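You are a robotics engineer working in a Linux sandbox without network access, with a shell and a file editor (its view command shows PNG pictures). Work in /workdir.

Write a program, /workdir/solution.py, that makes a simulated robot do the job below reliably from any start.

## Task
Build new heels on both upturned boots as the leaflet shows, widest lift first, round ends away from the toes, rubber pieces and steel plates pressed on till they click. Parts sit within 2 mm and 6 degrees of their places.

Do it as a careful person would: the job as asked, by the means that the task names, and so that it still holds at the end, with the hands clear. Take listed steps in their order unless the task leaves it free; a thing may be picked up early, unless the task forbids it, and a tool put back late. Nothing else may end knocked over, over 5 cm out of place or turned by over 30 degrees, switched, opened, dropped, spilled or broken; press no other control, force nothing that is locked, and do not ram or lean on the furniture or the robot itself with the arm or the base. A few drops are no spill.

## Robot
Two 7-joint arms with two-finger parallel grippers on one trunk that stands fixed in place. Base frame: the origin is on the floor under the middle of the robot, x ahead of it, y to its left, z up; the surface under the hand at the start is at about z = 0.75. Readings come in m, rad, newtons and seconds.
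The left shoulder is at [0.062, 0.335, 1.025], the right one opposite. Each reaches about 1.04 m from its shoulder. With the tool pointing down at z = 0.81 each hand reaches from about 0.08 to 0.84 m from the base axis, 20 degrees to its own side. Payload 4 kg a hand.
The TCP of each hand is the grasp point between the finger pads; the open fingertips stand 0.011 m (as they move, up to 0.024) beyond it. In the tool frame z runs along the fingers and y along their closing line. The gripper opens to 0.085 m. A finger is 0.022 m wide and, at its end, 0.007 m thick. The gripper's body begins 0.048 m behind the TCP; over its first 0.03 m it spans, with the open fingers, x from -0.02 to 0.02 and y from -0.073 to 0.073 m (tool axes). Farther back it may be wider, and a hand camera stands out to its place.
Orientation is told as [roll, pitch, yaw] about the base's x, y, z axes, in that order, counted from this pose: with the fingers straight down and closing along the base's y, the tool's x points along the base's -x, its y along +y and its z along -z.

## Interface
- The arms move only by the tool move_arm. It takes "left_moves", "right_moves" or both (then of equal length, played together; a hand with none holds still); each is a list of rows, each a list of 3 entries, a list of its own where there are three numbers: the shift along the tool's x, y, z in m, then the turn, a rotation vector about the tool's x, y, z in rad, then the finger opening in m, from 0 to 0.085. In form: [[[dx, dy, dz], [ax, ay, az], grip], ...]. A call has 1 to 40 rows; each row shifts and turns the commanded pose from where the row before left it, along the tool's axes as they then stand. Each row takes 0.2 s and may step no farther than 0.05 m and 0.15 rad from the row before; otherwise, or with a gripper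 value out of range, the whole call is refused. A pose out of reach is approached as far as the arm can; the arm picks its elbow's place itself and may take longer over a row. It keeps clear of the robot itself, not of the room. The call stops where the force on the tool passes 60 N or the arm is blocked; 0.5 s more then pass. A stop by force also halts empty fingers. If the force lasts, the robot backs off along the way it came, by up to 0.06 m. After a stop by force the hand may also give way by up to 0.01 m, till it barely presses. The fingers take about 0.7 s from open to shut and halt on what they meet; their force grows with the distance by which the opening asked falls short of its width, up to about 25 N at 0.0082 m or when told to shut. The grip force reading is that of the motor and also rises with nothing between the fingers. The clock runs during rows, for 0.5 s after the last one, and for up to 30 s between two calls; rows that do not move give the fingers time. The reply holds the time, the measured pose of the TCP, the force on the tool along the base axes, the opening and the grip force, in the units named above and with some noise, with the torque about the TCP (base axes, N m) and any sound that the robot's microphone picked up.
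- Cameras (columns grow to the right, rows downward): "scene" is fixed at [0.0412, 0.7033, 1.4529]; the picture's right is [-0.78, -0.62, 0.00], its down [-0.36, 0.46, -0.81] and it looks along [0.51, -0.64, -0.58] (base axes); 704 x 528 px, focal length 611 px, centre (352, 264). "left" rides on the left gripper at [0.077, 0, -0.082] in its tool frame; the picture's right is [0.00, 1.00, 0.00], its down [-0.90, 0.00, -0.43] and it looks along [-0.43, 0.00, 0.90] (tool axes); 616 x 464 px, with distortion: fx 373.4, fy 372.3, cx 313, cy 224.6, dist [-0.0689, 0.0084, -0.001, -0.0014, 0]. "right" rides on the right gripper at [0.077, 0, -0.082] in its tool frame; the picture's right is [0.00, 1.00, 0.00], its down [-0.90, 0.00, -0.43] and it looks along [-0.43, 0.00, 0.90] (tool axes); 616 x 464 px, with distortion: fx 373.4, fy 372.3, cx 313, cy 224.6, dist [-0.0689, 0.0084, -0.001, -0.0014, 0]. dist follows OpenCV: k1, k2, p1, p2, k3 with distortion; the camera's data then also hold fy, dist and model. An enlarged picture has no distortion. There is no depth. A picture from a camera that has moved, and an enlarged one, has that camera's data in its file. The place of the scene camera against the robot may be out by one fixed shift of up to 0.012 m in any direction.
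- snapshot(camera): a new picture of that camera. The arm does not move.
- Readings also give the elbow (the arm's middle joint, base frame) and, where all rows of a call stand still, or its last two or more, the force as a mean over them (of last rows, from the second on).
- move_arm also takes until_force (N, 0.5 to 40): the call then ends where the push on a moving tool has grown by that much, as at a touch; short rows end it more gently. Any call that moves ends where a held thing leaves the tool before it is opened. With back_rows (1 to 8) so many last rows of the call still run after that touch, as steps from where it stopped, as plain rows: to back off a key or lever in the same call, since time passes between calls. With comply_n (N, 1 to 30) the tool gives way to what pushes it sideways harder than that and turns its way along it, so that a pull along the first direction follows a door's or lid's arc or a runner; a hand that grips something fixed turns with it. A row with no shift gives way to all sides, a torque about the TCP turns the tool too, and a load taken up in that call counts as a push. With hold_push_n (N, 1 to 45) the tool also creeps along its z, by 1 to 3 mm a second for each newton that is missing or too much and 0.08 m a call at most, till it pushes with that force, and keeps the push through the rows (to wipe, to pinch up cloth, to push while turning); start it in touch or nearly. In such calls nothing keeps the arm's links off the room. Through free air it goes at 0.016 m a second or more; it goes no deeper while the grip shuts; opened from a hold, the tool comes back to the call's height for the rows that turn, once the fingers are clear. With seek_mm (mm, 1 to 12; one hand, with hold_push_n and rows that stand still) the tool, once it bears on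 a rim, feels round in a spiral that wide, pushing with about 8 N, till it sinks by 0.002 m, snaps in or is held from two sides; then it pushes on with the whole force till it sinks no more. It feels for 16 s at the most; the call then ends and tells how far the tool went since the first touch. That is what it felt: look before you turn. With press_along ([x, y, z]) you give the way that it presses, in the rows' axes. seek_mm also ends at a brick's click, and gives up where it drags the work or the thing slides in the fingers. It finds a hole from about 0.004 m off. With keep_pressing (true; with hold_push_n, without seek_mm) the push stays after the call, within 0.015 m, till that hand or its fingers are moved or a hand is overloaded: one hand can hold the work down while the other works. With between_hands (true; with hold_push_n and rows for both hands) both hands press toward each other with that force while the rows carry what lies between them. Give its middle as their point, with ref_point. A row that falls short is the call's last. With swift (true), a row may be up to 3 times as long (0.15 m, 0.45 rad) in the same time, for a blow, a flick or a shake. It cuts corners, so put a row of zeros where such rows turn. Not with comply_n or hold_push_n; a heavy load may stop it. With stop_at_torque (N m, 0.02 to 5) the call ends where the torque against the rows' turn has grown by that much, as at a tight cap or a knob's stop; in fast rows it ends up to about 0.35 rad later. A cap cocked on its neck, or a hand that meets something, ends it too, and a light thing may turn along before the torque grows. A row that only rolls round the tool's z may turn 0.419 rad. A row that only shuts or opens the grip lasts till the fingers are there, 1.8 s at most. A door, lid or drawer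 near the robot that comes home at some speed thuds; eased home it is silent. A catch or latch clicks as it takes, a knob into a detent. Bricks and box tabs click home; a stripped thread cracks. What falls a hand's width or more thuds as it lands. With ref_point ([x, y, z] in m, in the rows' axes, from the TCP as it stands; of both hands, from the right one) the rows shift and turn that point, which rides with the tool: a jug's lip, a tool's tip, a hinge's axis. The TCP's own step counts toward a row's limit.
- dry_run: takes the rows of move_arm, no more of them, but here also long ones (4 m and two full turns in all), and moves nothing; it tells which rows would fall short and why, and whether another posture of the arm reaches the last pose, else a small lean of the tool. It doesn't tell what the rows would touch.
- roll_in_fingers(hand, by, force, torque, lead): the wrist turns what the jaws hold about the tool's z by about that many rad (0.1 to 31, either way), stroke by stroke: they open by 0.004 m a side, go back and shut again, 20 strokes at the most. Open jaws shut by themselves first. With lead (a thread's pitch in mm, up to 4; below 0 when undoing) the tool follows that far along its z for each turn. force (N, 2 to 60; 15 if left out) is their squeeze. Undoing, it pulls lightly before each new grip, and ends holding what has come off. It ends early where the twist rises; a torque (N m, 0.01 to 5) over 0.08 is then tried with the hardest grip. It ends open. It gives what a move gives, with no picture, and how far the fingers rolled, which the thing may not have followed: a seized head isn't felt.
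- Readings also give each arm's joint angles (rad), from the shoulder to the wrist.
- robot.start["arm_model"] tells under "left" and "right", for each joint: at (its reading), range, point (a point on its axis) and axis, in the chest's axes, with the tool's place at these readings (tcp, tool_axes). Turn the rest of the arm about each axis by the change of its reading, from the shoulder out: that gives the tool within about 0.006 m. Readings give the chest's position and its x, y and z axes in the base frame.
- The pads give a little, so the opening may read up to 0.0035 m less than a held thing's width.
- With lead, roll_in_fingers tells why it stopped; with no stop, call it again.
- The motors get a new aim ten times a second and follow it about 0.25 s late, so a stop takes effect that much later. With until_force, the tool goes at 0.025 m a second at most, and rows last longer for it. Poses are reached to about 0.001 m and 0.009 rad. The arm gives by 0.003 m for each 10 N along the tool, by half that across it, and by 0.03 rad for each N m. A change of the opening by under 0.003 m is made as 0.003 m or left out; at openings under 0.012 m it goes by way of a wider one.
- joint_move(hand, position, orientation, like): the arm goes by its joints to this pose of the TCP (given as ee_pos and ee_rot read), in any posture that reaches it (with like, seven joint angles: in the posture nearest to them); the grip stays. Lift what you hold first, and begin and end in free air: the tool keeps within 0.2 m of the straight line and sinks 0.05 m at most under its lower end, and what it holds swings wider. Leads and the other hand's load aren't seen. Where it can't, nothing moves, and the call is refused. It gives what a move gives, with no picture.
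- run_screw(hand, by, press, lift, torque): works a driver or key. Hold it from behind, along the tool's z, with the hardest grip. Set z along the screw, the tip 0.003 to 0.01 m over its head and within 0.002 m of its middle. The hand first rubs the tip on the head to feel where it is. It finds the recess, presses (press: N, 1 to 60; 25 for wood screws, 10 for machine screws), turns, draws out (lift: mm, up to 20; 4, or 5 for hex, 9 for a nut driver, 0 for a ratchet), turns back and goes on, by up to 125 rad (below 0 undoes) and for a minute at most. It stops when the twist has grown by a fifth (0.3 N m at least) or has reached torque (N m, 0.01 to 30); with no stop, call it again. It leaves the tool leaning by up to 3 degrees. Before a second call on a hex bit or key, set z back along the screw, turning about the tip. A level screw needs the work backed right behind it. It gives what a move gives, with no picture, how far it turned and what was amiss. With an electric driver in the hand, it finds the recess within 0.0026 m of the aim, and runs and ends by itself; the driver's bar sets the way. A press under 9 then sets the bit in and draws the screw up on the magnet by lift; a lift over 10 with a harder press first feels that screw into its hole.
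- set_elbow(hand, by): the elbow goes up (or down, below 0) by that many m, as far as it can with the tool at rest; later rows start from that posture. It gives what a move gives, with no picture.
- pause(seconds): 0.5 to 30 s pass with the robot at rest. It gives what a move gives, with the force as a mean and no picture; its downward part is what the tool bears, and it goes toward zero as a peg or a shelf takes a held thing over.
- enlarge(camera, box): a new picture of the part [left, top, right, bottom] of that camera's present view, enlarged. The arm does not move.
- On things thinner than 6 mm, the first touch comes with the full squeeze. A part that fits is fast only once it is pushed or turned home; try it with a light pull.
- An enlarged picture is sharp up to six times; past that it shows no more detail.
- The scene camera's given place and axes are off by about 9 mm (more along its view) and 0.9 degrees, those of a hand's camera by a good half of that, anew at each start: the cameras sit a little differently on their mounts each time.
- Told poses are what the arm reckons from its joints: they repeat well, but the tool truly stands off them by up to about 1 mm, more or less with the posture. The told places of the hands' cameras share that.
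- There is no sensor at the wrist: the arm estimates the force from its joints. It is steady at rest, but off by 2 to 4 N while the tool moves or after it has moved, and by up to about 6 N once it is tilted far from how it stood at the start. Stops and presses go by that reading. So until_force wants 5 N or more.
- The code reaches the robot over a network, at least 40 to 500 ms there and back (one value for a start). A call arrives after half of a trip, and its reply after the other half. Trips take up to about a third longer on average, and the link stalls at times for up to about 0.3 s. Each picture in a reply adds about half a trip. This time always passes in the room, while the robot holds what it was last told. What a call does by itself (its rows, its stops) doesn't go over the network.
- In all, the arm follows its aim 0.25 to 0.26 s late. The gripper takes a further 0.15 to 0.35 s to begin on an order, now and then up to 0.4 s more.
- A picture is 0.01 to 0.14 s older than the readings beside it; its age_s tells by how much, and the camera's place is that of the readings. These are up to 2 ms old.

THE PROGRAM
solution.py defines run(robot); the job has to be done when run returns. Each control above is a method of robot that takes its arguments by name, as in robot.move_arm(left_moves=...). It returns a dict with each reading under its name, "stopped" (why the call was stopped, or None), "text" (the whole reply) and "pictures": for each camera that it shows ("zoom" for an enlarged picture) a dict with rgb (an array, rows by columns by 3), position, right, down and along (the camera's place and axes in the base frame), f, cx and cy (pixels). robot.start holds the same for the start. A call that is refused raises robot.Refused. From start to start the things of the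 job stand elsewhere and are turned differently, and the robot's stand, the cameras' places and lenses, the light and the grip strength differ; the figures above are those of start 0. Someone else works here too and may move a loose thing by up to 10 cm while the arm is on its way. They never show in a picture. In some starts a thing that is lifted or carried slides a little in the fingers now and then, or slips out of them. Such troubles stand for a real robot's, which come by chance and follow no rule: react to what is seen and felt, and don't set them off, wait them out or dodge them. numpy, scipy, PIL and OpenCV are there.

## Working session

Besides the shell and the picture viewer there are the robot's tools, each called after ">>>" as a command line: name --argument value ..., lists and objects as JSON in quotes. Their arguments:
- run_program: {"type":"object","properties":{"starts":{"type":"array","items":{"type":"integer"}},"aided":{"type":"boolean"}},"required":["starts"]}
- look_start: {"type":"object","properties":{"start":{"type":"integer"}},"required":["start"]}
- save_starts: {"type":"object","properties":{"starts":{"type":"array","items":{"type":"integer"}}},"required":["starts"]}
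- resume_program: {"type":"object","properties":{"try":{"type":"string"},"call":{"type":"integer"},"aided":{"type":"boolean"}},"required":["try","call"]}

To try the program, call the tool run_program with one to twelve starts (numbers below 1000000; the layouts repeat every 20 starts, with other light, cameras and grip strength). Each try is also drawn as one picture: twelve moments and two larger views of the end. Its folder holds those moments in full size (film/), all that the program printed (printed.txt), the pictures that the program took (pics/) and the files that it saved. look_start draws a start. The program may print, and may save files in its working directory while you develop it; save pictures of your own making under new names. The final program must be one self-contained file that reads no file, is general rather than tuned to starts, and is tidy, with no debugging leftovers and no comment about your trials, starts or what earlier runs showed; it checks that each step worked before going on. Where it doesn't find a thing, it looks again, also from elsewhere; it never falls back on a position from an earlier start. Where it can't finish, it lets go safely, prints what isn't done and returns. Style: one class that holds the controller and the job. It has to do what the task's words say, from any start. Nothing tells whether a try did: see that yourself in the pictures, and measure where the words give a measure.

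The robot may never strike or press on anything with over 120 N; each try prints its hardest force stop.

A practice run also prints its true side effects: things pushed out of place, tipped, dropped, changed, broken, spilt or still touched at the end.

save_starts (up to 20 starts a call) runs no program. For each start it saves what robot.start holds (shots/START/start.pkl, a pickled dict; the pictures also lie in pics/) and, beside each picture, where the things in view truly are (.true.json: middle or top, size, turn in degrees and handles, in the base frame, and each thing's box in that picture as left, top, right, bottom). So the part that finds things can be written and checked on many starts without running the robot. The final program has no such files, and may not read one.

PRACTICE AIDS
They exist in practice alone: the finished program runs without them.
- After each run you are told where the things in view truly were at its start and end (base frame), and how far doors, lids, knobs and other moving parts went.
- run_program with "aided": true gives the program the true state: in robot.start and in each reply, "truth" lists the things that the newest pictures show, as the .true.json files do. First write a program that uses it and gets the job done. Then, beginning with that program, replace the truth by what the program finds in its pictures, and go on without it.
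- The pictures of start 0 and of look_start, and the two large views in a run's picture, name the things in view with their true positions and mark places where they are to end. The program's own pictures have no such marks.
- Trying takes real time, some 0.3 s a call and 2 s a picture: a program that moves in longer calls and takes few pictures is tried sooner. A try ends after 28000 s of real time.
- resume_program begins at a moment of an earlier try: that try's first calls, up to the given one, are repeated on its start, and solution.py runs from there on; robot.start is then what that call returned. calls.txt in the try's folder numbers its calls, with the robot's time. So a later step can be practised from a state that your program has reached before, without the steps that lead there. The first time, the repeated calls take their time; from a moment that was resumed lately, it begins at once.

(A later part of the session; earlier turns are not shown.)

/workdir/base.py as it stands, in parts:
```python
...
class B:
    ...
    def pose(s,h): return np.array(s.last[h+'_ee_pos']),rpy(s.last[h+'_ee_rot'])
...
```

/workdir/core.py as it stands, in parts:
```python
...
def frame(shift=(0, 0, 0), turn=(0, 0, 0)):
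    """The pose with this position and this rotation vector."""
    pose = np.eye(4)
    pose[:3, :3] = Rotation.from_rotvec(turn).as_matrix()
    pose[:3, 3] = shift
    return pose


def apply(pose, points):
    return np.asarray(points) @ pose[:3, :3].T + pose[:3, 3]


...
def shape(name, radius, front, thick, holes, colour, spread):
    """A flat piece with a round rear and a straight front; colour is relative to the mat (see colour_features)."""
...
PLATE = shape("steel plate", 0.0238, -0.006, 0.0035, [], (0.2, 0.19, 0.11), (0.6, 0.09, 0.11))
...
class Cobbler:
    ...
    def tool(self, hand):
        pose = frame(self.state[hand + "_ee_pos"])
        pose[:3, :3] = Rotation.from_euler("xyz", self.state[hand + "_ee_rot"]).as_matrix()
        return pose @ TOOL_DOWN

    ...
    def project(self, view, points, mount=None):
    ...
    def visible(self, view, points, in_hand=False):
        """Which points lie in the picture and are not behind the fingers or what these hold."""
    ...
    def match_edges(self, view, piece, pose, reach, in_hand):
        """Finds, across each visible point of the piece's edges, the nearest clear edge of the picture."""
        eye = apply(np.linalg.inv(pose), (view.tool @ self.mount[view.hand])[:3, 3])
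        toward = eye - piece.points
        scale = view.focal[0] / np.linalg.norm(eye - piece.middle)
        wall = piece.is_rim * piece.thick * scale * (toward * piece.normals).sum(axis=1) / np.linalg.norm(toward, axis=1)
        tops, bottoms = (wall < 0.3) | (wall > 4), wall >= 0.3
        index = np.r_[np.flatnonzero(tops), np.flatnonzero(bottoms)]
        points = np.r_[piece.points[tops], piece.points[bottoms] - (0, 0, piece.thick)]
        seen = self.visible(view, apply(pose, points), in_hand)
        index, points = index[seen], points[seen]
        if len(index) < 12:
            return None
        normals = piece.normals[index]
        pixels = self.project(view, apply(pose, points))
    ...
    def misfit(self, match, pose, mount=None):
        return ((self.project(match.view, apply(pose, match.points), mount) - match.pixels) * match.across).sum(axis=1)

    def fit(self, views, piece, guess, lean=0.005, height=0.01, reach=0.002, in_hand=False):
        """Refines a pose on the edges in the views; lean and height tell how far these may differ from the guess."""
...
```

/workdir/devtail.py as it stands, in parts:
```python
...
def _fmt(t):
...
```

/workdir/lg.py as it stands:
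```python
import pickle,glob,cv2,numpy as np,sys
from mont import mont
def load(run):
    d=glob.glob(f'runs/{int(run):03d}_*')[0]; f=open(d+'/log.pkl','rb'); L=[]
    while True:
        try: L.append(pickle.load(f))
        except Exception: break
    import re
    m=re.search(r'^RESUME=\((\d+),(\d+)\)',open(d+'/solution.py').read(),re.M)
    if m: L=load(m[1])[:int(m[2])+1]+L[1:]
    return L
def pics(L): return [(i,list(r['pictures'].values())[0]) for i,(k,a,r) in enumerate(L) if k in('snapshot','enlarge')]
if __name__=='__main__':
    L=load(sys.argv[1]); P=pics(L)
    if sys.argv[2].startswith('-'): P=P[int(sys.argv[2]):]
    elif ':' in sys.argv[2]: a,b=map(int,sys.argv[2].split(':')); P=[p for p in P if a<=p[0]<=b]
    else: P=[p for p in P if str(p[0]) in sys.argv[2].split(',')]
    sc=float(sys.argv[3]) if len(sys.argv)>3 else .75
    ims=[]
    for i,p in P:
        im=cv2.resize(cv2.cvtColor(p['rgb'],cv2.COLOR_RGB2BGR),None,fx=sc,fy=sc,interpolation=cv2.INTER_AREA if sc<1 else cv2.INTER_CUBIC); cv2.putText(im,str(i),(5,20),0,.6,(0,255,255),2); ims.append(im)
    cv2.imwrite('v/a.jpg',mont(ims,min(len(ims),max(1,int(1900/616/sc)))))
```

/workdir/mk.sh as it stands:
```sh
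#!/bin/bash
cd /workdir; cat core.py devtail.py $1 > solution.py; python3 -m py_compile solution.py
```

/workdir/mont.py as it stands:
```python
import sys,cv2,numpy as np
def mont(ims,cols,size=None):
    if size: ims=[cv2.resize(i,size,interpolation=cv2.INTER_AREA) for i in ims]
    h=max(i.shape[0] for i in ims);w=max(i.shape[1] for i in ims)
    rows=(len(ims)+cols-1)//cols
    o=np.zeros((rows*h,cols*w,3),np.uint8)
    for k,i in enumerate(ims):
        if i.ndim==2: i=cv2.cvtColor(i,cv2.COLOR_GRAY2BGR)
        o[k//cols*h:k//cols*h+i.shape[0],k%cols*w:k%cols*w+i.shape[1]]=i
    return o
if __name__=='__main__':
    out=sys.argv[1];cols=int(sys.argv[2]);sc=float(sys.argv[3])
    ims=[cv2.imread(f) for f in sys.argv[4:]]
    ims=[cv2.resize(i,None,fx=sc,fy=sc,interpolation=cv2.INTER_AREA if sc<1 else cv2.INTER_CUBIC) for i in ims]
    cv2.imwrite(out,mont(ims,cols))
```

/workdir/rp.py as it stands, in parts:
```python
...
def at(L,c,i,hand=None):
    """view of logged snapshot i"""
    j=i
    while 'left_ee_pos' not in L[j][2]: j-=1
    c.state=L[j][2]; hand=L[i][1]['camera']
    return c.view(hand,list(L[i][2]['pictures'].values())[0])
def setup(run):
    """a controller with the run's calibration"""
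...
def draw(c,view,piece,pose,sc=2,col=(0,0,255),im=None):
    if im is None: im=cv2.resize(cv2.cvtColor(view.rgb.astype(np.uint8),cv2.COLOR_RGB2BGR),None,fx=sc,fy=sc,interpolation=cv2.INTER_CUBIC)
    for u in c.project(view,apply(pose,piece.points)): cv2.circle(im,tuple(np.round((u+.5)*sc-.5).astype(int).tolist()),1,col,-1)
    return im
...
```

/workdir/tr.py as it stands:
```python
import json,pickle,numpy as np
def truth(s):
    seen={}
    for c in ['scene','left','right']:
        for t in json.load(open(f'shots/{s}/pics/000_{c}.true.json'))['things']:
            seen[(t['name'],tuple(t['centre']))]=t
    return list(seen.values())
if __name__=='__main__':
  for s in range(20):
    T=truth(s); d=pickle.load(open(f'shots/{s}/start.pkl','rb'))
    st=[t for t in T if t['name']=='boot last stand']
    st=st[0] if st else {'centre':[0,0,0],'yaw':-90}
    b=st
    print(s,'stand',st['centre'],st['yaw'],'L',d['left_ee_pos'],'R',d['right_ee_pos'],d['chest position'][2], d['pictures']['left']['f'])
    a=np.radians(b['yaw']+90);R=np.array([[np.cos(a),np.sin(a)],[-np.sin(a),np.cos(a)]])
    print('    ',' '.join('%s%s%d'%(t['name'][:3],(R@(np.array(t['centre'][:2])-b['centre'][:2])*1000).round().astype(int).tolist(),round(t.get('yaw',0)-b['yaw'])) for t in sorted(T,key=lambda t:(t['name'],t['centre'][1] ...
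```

View /workdir/v/a.jpg

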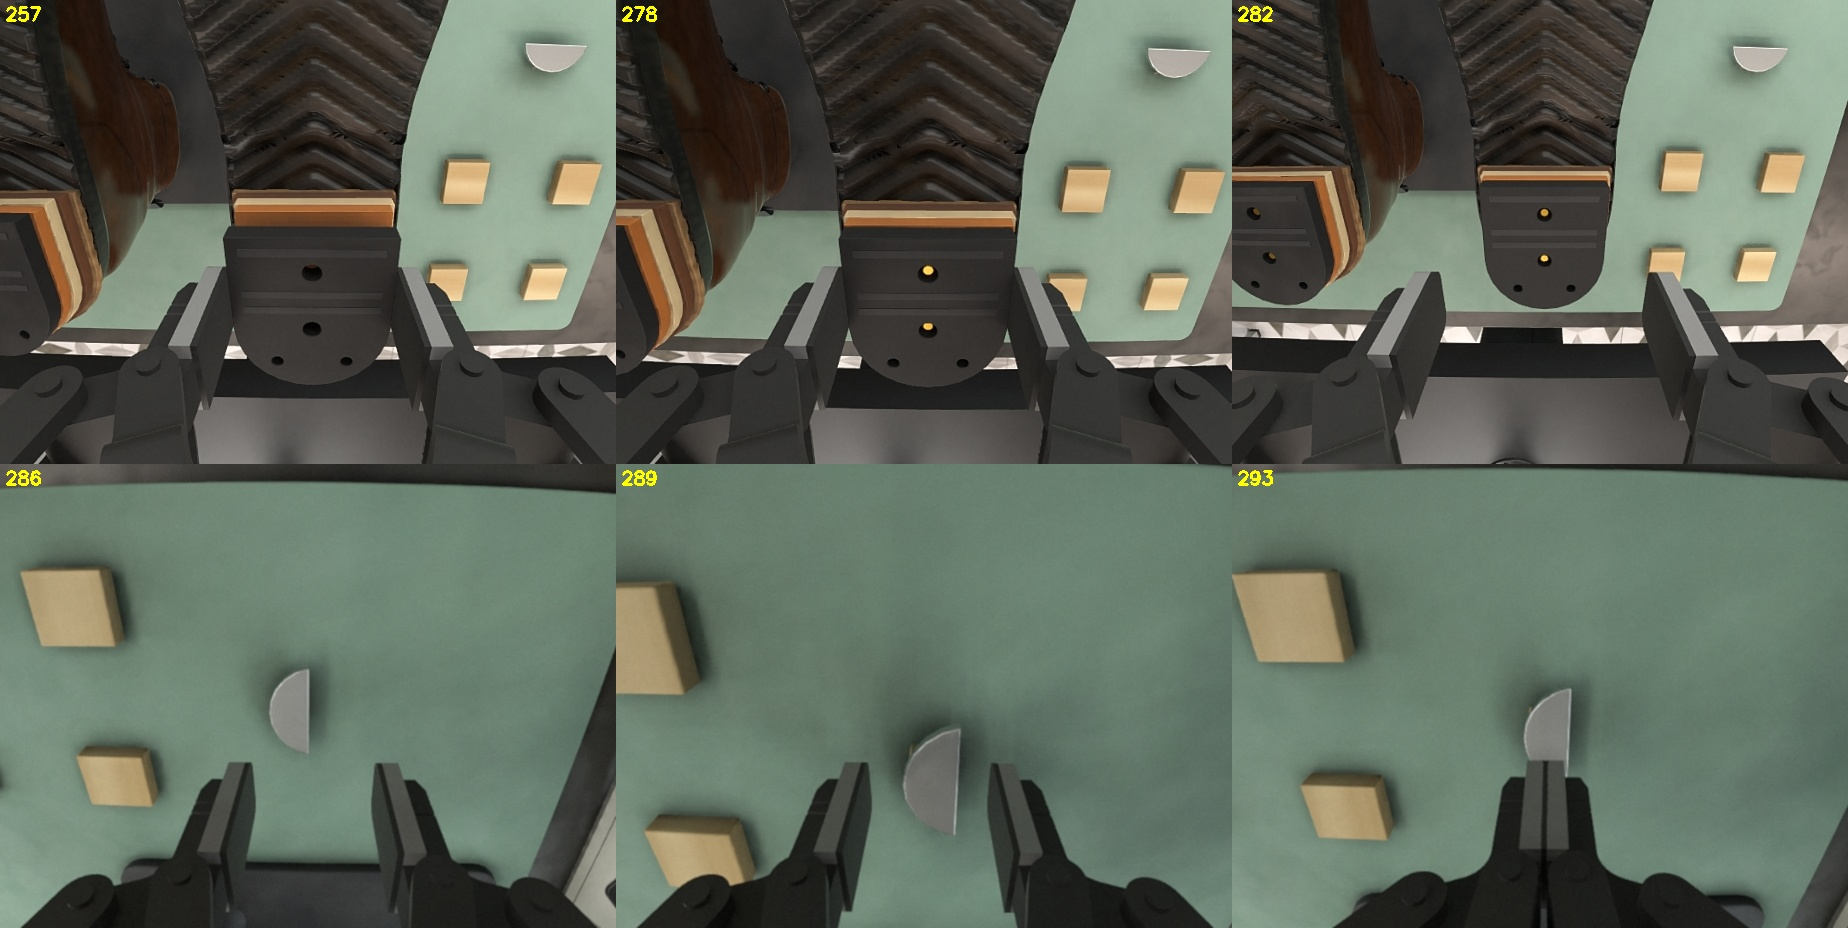

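```bash
cd /workdir && cat > t.py <<'EOF'
from lg import load
L=load(10)
for i in (219,230,231,232,234,271,272,273):
    r=L[i][2]; print(i,L[i][0],{k:v for k,v in r.items() if k not in('text','pictures') and not k.startswith(('left','right','chest','truth'))}); 
print(L[231][2]['text']); print(L[272][2]['text'])
print([ (i,[l for l in r['text'].splitlines() if 'sound' in l.lower() or 'click' in l.lower() or 'hear' in l.lower()]) for i,(k,a,r) in enumerate(L) if any(w in r['text'].lower() for w in('sound','click','hear'))])
from tr import truth
for t in truth(0): print(t)
EOF
python3 t.py
```

```text
219 move_arm {'stopped': "stopped in row 8 (left hand): the force on the tool changed by as much as was asked; the commanded pose now lies on the row's line, as far along as the tool got", 'time_s': 324.4, 'stopped in row 8 (left hand)': "the force on the tool changed by as much as was asked; the commanded pose now lies on the row's line, as far along as the tool got"}
230 move_arm {'stopped': None, 'time_s': 339.1}
231 move_arm {'stopped': None, 'time_s': 340.4, 'heard': 'snap'}
232 move_arm {'stopped': None, 'time_s': 341.7}
234 move_arm {'stopped': None, 'time_s': 344.0}
271 move_arm {'stopped': None, 'time_s': 393.2}
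272 move_arm {'stopped': None, 'time_s': 394.6, 'heard': 'snap'}
273 move_arm {'stopped': None, 'time_s': 395.9}
time_s: 340.4
left_ee_pos: [0.4787, 0.0767, 0.9633]
left_ee_rot: [0.014, 0.009, 3.141]
left_contact_force: [-4.7, 2.7, 20.3]
left_mean force: [-4.73, 3.15, 20.84]
left_torque: [0.26, 0.06, -0.05]
left_width: 0.052
left_grasp_force: 25.2
left_joint angles: [0.325, 0.513, -0.333, 1.482, 0.169, 1.161, -0.682]
left_elbow: [0.2559, 0.2701, 1.392]
right_ee_pos: [0.3868, -0.2977, 1.0435]
right_ee_rot: [-0.002, 0.001, 3.14]
right_contact_force: [-2.0, 0.0, 0.4]
right_mean force: [-1.86, -0.03, 0.53]
right_torque: [0.2, -0.2, -0.19]
right_width: 0.0652
right_grasp_force: 0.1
right_joint angles: [0.101, 0.066, 0.009, 1.801, -0.002, 1.272, -0.093]
right_elbow: [0.088, -0.333, 1.4452]
left joints allow a turn about the tool's z of: [4.538, -3.316]
chest position: [-0.0004, 0.0001, 1.0249]
chest axes: [[1.0, 0.0, 0.0004], [0.0, 1.0, -0.0001], [-0.0004, 0.0001, 1.0]]
heard: snap
time_s: 394.6
left_ee_pos: [0.3848, 0.326, 1.0446]
left_ee_rot: [-0.003, 0.0, -3.138]
left_contact_force: [-1.0, -0.1, 0.6]
left_mean force: [-1.0, -0.11, 0.65]
left_torque: [0.05, -0.27, 0.08]
left_width: 0.0648
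left_grasp_force: 0.1
left_joint angles: [-0.161, 0.065, -0.182, 1.801, 0.016, 1.278, -0.03]
left_elbow: [0.085, 0.34, 1.4452]
right_ee_pos: [0.4785, -0.0472, 0.9646]
right_ee_rot: [-0.006, 0.012, -3.136]
right_contact_force: [-5.2, -3.5, 20.6]
right_mean force: [-4.59, -2.43, 17.99]
right_torque: [0.17, -0.12, -0.13]
right_width: 0.052
right_grasp_force: 24.7
right_joint angles: [0.529, 0.525, -0.103, 1.424, 0.059, 1.182, -0.635]
right_elbow: [0.2441, -0.2281, 1.3889]
right joints allow a turn about the tool's z of: [3.316, -4.363]
chest position: [-0.0004, -0.0001, 1.0249]
chest axes: [[1.0, 0.0, 0.0004], [0.0, 1.0, 0.0001], [-0.0004, -0.0001, 1.0]]
heard: snap
[(231, ['heard: snap']), (272, ['heard: snap'])]
{'name': 'wide heel lift', 'centre': [0.348, 0.2, 0.772], 'size': [0.059, 0.064, 0.006], 'yaw': -84.0, 'tilt': 0, 'foot_top_z': [0.769, 0.775], 'box': [609, 14, 641, 79]}
{'name': 'medium heel lift', 'centre': [0.349, 0.295, 0.772], 'size': [0.056, 0.062, 0.006], 'yaw': -90.0, 'tilt': 0, 'foot_top_z': [0.769, 0.775]}
{'name': 'narrow heel lift', 'centre': [0.45, 0.2, 0.772], 'size': [0.053, 0.061, 0.006], 'yaw': -96.0, 'tilt': 0, 'foot_top_z': [0.769, 0.775], 'box': [588, 109, 642, 163]}
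{'name': 'wide heel lift', 'centre': [0.348, -0.17, 0.772], 'size': [0.059, 0.064, 0.006], 'yaw': -96.0, 'tilt': 0, 'foot_top_z': [0.769, 0.775], 'box': [270, -1, 330, 70]}
{'name': 'medium heel lift', 'centre': [0.349, -0.265, 0.772], 'size': [0.056, 0.062, 0.006], 'yaw': -90.0, 'tilt': 0, 'foot_top_z': [0.769, 0.775], 'box': [179, 1, 239, 69]}
{'name': 'narrow heel lift', 'centre': [0.449, -0.17, 0.772], 'size': [0.053, 0.061, 0.006], 'yaw': -84.0, 'tilt': 0, 'foot_top_z': [0.769, 0.775], 'box': [277, 105, 328, 163]}
{'name': 'rubber top piece', 'centre': [0.45, 0.295, 0.773], 'size': [0.052, 0.06, 0.008], 'yaw': -90.0, 'tilt': 0, 'foot_top_z': [0.769, 0.777]}
{'name': 'steel heel plate', 'centre': [0.546, 0.247, 0.768], 'size': [0.046, 0.019, 0.009], 'yaw': -90.0, 'tilt': 0, 'foot_top_z': [0.764, 0.773], 'box': [628, 207, 640, 219]}
{'name': 'rubber top piece', 'centre': [0.45, -0.265, 0.773], 'size': [0.052, 0.06, 0.008], 'yaw': -90.0, 'tilt': 0, 'foot_top_z': [0.769, 0.777], 'box': [193, 106, 243, 161]}
{'name': 'steel heel plate', 'centre': [0.546, -0.217, 0.768], 'size': [0.046, 0.019, 0.009], 'yaw': -90.0, 'tilt': 0, 'foot_top_z': [0.764, 0.773], 'box': [247, 205, 284, 219]}
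{'name': 'boot last stand', 'centre': [0.562, 0.015, 0.853], 'size': [0.23, 0.263, 0.188], 'yaw': -90.0, 'tilt': 0, 'foot_top_z': [0.759, 0.947], 'box': [353, 114, 637, 399]}
{'name': 'heeling board', 'centre': [0.495, 0.015, 0.759], 'size': [0.66, 0.42, 0.019], 'yaw': -90.0, 'tilt': 0, 'foot_top_z': [0.75, 0.769], 'box': [154, -28, 642, 308]}
```

```bash
cd /workdir && cat > t.py <<'EOF'
exec(open('rp.py').read())
from mont import mont
L,c=setup(10)
ims=[]
for i in (286,289,204,207):
    v=at(L,c,i); 
    g=frame((0.5609,0.2475,0.7735))
    f=c.fit([v],PLATE,g,height=1e-5,reach=0.003)
    print(i,_fmt(f), _fmt(c.fit([v],PLATE,g,reach=0.003)))
    im=draw(c,v,PLATE,f.pose,6); u=(c.project(v,apply(f.pose,PLATE.middle)[None])[0]*6).astype(int)
    im=cv2.copyMakeBorder(im,500,500,500,500,0); ims.append(im[u[1]+100:u[1]+900,u[0]+50:u[0]+950])
cv2.imwrite('v/a.jpg',mont(ims[:2],2))
EOF
python3 t.py
```

```text
286 steel plate q0.70 s1.00 c1.00 <560.8 247.4 773.5 | 0.0 0.0 -0.1> steel plate q0.79 s1.00 c1.00 <560.9 248.9 775.9 | 0.0 0.0 0.1>
289 steel plate q0.75 s1.00 c0.96 <560.7 247.4 773.5 | 0.0 -0.0 0.5> steel plate q0.74 s1.00 c0.96 <560.7 247.3 773.4 | 0.0 -0.0 0.5>
204 steel plate q0.82 s0.53 c0.99 <563.0 247.3 773.5 | 0.0 -0.0 0.2> steel plate q1.00 s0.53 c0.99 <562.9 246.2 769.7 | 0.0 0.0 0.2>
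207 steel plate q0.68 s0.42 c0.99 <563.1 246.6 773.5 | 0.0 0.0 -0.5> steel plate q1.00 s0.43 c0.99 <563.0 244.6 768.6 | 0.0 0.0 -0.1>
```

View /workdir/v/a.jpg

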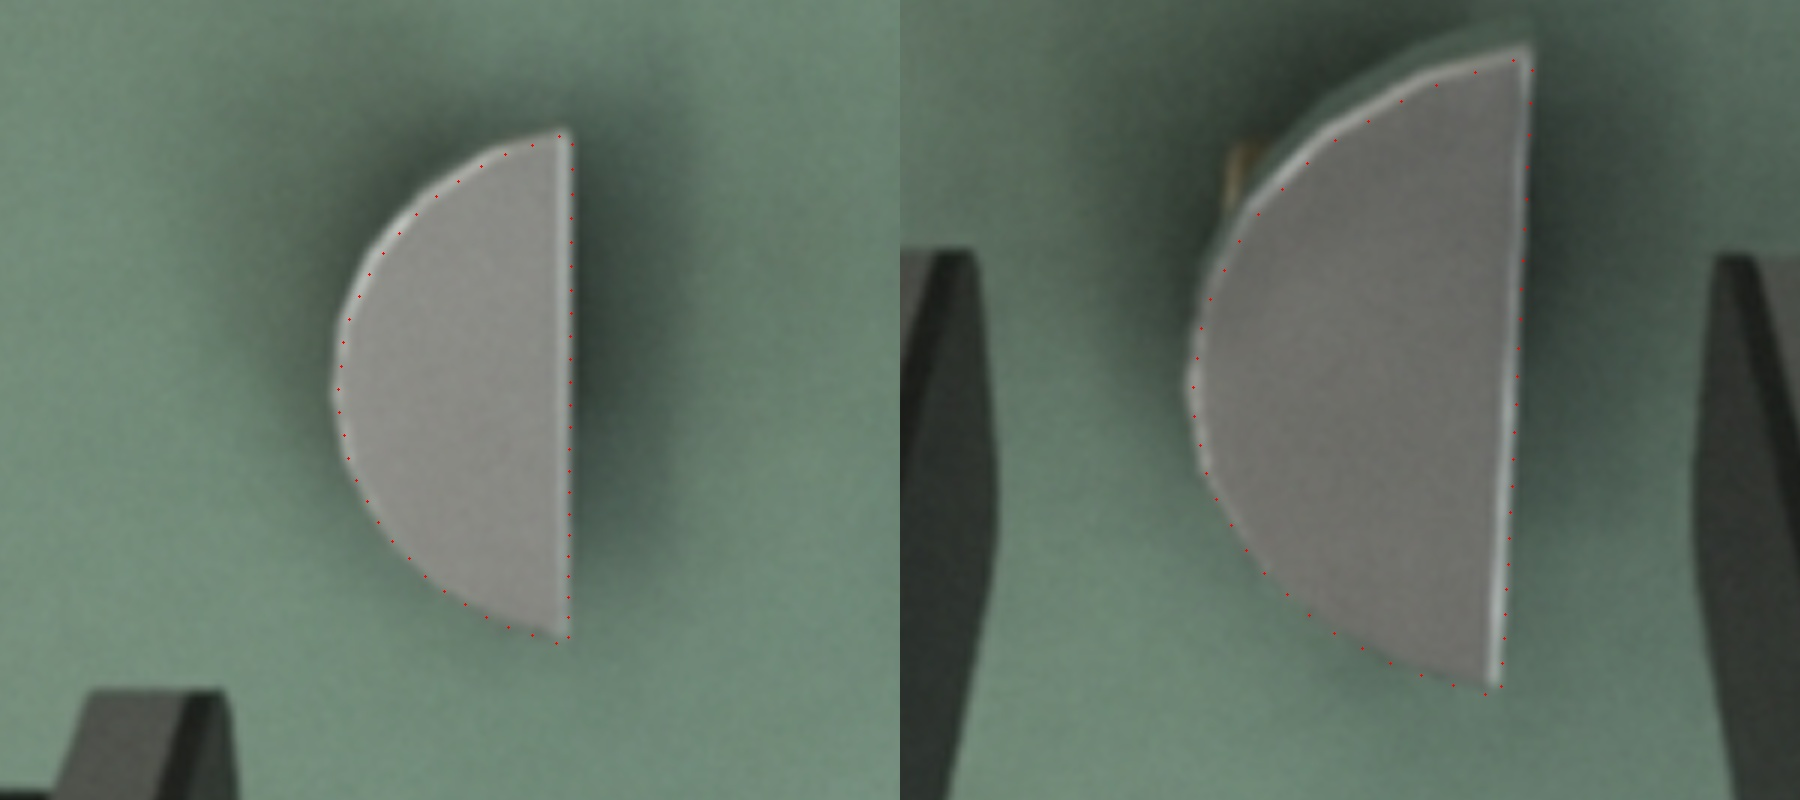

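```bash
cd /workdir && python3 - <<'EOF'
s=open('core.py').read()
s=s.replace("tops, bottoms = (wall < 0.3) | (wall > 4), wall >= 0.3","wall *= piece.name != PLATE.name        # its bright wall mirrors the surroundings and shows no lower edge\n        tops, bottoms = (wall < 0.3) | (wall > 4), wall >= 0.3")
open('core.py','w').write(s)
EOF
./mk.sh; cat > t.py <<'EOF'
exec(open('rp.py').read())
from mont import mont
L,c=setup(10)
from lg import pics
for hand,y in (('left',0.247),('right',-0.217)):
  g=frame((0.5611,y,0.773)); V=[]
  for i,p in pics(L):
    if L[i][1]['camera']!=hand or i>289: continue
    v=at(L,c,i)
    P=apply(g,PLATE.points); d=np.linalg.norm((v.tool@c.mount[hand])[:3,3]-g[:3,3])
    if c.visible(v,P).mean()>.9 and d<0.26:
        f=c.fit([v],PLATE,g,height=1e-5,reach=0.003)
        print(i,'%.3f'%d,_fmt(f),_fmt(c.fit([v],PLATE,g,reach=0.003)))
        if f.quality>.7: V.append(v)
  for R,fr in ((0.0238,-0.006),(0.024,-0.006),(0.0242,-0.006),(0.024,-0.0057),(0.0236,-0.0055),(0.0236,-0.006),(0.0238,-0.0057)):
    p=shape("steel plate", R, fr, 0.0035, [], (0.2, 0.19, 0.11), (0.6, 0.09, 0.11))
    fs=[c.fit([v],p,g,height=1e-5,reach=0.002) for v in V]
    print(R,fr,np.round(p.size*1000,1),'q %.3f'%np.mean([f.quality for f in fs]),'rms %.3f'%np.mean([np.sqrt(np.mean((c.misfit(f.matches[0],f.pose)*(f.matches[0].weight>0))**2)) for f in fs]),'mean %.2f'%np.mean([np.mean(c.misfit(f.matches[0],f.pose)[f.matches[0].weight>0]) for f in fs]), 'z',np.round([1000*c.fit([v],p,g,reach=0.002).pose[2,3] for v in V],1))
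EOF
python3 t.py
```

```text
151 0.160 steel plate q0.92 s1.00 c0.97 <562.4 247.8 773.0 | 0.0 -0.0 0.7> steel plate q0.89 s1.00 c0.97 <562.3 247.1 774.9 | -0.0 -0.0 0.5>
160 0.130 steel plate q0.98 s0.87 c0.97 <562.5 247.9 773.0 | -0.0 -0.0 0.6> steel plate q0.96 s0.87 c0.97 <562.4 247.4 773.9 | -0.0 -0.0 0.7>
286 0.176 steel plate q0.70 s1.00 c1.00 <560.8 248.1 773.0 | -0.0 -0.0 0.1> steel plate q0.87 s1.00 c1.00 <560.9 250.3 777.4 | 0.0 0.0 0.1>
289 0.131 steel plate q0.89 s1.00 c0.96 <560.6 248.1 773.0 | -0.0 -0.0 0.5> steel plate q0.92 s1.00 c0.96 <560.5 249.7 775.2 | 0.0 -0.0 0.5>
0.0238 -0.006 [18.2 46.3] q 0.930 rms 0.469 mean -0.40 z [774.9 773.9 775.2]
0.024 -0.006 [18.5 46.7] q 0.941 rms 0.307 mean -0.12 z [773.4 772.8 774.2]
0.0242 -0.006 [18.6 47.1] q 0.889 rms 0.306 mean 0.18 z [771.9 771.6 773.1]
0.024 -0.0057 [18.8 46.8] q 0.920 rms 0.331 mean 0.24 z [771.5 771.4 772.8]
0.0236 -0.0055 [18.5 46.1] q 0.986 rms 0.276 mean -0.11 z [773.3 773.  772.6]
0.0236 -0.006 [18.  45.9] q 0.777 rms 0.421 mean -0.36 z [776.4 775.1 776.2]
0.0238 -0.0057 [18.6 46.4] q 0.974 rms 0.268 mean -0.04 z [773.  772.6 773.8]
0.0238 -0.006 [18.2 46.3] q nan rms nan mean nan z []
0.024 -0.006 [18.5 46.7] q nan rms nan mean nan z []
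0.0242 -0.006 [18.6 47.1] q nan rms nan mean nan z []
0.024 -0.0057 [18.8 46.8] q nan rms nan mean nan z []
0.0236 -0.0055 [18.5 46.1] q nan rms nan mean nan z []
0.0236 -0.006 [18.  45.9] q nan rms nan mean nan z []
0.0238 -0.0057 [18.6 46.4] q nan rms nan mean nan z []
numpy/_core/fromnumeric.py:3860: RuntimeWarning: Mean of empty slice.
  return _methods._mean(a, axis=axis, dtype=dtype,
numpy/_core/_methods.py:144: RuntimeWarning: invalid value encountered in scalar divide
  ret = ret.dtype.type(ret / rcount)
```

```bash
cd /workdir && cp core.py core_v1.py && python3 - <<'EOF'
import pickle,numpy as np
d=pickle.load(open('shots/0/start.pkl','rb'))
m=d['arm_model']['left']; print(m.keys()); print(m['range'], m['point'])
print([k for k in d])
EOF
grep -n "def \|^class \|# " core.py | sed -n 1,80p; sed -n 335,340p core.py; python3 t_survey.py 11 12; python3 t_survey.py 3 4
```

```text
dict_keys(['at', 'range', 'point', 'axis', 'slides', 'tcp', 'tool_axes'])
[[-3.05433, 3.05433], [-2.19911, 2.19911], [-3.05433, 3.05433], [0.03491, 2.53073], [-3.05433, 3.05433], [-2.04204, 2.04204], [-3.05433, 3.05433]] [[0.06, 0.33, -0.1284], [0.062, 0.335, 0.0], [0.063, 0.3415, 0.2104], [0.0585, 0.3365, 0.4207], [0.2368, 0.2327, 0.4512], [0.3289, 0.1827, 0.4667], [0.3288, 0.1825, 0.2993]]
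['stopped', 'text', 'time_s', 'left_ee_pos', 'left_ee_rot', 'left_contact_force', 'left_torque', 'left_width', 'left_grasp_force', 'left_joint angles', 'left_elbow', 'right_ee_pos', 'right_ee_rot', 'right_contact_force', 'right_torque', 'right_width', 'right_grasp_force', 'right_joint angles', 'right_elbow', 'chest position', 'chest axes', 'pictures', 'arm_model']
19:PART_LEVEL = 0.019          # underside of a part on its block, over the bench
20:SEAT_LEVEL = 0.173          # top of a heel seat, over the bench
24:def frame(shift=(0, 0, 0), turn=(0, 0, 0)):
32:def apply(pose, points):
36:def between(first, second):
41:def turn_of(pose):
45:def yaw_of(pose):
49:def level(pose):
53:def wrap(angle):
57:def shape(name, radius, front, thick, holes, colour, spread):
96:def squeezed(piece, width):
104:class Trouble(Exception):
108:class Cobbler:
109:    def __init__(self, robot):
121:    # Moving
123:    def tool(self, hand):
128:    def width(self, hand):
132:    def tip(width):
136:    def send(self, hand, steps, **options):
145:    def move(self, hand, *targets, step=0.04, rest=1, **options):
159:    def go(self, hand, *targets, **options):
168:    def settle(self, hand, target, points, within, tries=6):
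178:    def rise(self, hand, by):
181:    def set_grip(self, hand, width):
185:    def wrist_after(self, hand, pose, swing=None):
196:    def travel(self, hand, target, over=None):
209:    def safe_height(self, start, target):
218:    # Seeing
221:    def camera_pose(picture):
226:    def view(self, hand, picture):
240:    def look(self, hand):
247:    def viewpoint(self, hand, point, distance, yaw, tilt=0.0):
252:    def project(self, view, points, mount=None):
262:    def visible(self, view, points, in_hand=False):
286:    def colour_features(self, hand, rgb):
291:    def likeness(self, hand, piece, rgb):
295:    def candidates(self, view, piece, around, reach, swing, count, in_hand=False):
334:    def match_edges(self, view, piece, pose, reach, in_hand):
340:        wall *= piece.name != PLATE.name        # its bright wall mirrors the surroundings and shows no lower edge
370:    def misfit(self, match, pose, mount=None):
373:    def fit(self, views, piece, guess, lean=0.005, height=0.01, reach=0.002, in_hand=False):
378:        def pose_of(values):
381:        def errors(values):
408:    def find(self, view, piece, around, radius, swing=np.pi, count=1, in_hand=False, **freedom):
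415:    # Finding the work
417:    def resting(self, piece, x, y):
422:    def survey(self):
426:        def note(view):
453:    def calibrate(self, hand):
465:        def unpack(values):
470:        def errors(values, chosen):
490:    def measure_seat(self, hand):
503:    def note(self, *things):
506:    # Building
508:    def goal(self, hand, piece):
512:    def grasp(self, hand, piece, pose):
522:    def pick(self, hand, piece):
542:    def check_held(self, hand, view):
557:    def put_on(self, hand, piece):
561:        def carrying(height):
595:    def park(self, hand):
599:    def run(self):
609:    def build(self):
619:def run(robot):
        """Finds, across each visible point of the piece's edges, the nearest clear edge of the picture."""
        eye = apply(np.linalg.inv(pose), (view.tool @ self.mount[view.hand])[:3, 3])
        toward = eye - piece.points
        scale = view.focal[0] / np.linalg.norm(eye - piece.middle)
        wall = piece.is_rim * piece.thick * scale * (toward * piece.normals).sum(axis=1) / np.linalg.norm(toward, axis=1)
        wall *= piece.name != PLATE.name        # its bright wall mirrors the surroundings and shows no lower edge
11 9s hL:9/-1/91 wL:9/5/100 mL:8/-1/97 nL:10/-6/97 rL:9/-0/91 sL:11/-0/100 | hR:11/-0/98 wR:11/-6/100 mR:8/-0/91 nR:9/6/96 rR:9/0/100 sR:12/0/94 |
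3 10s hL:9/0/97 wR:8/-6/100 wL:9/6/100 mL:8/-0/92 nL:9/-6/82 rL:8/-0/96 sL:11/0/100 | hR:1/-0/94 hR:33/180/75 wL:5/6/100 wR:3/-6/94 mR:5/-0/92 nR:6/6/79 rR:3/0/97 sR:4/-1/100 |
```

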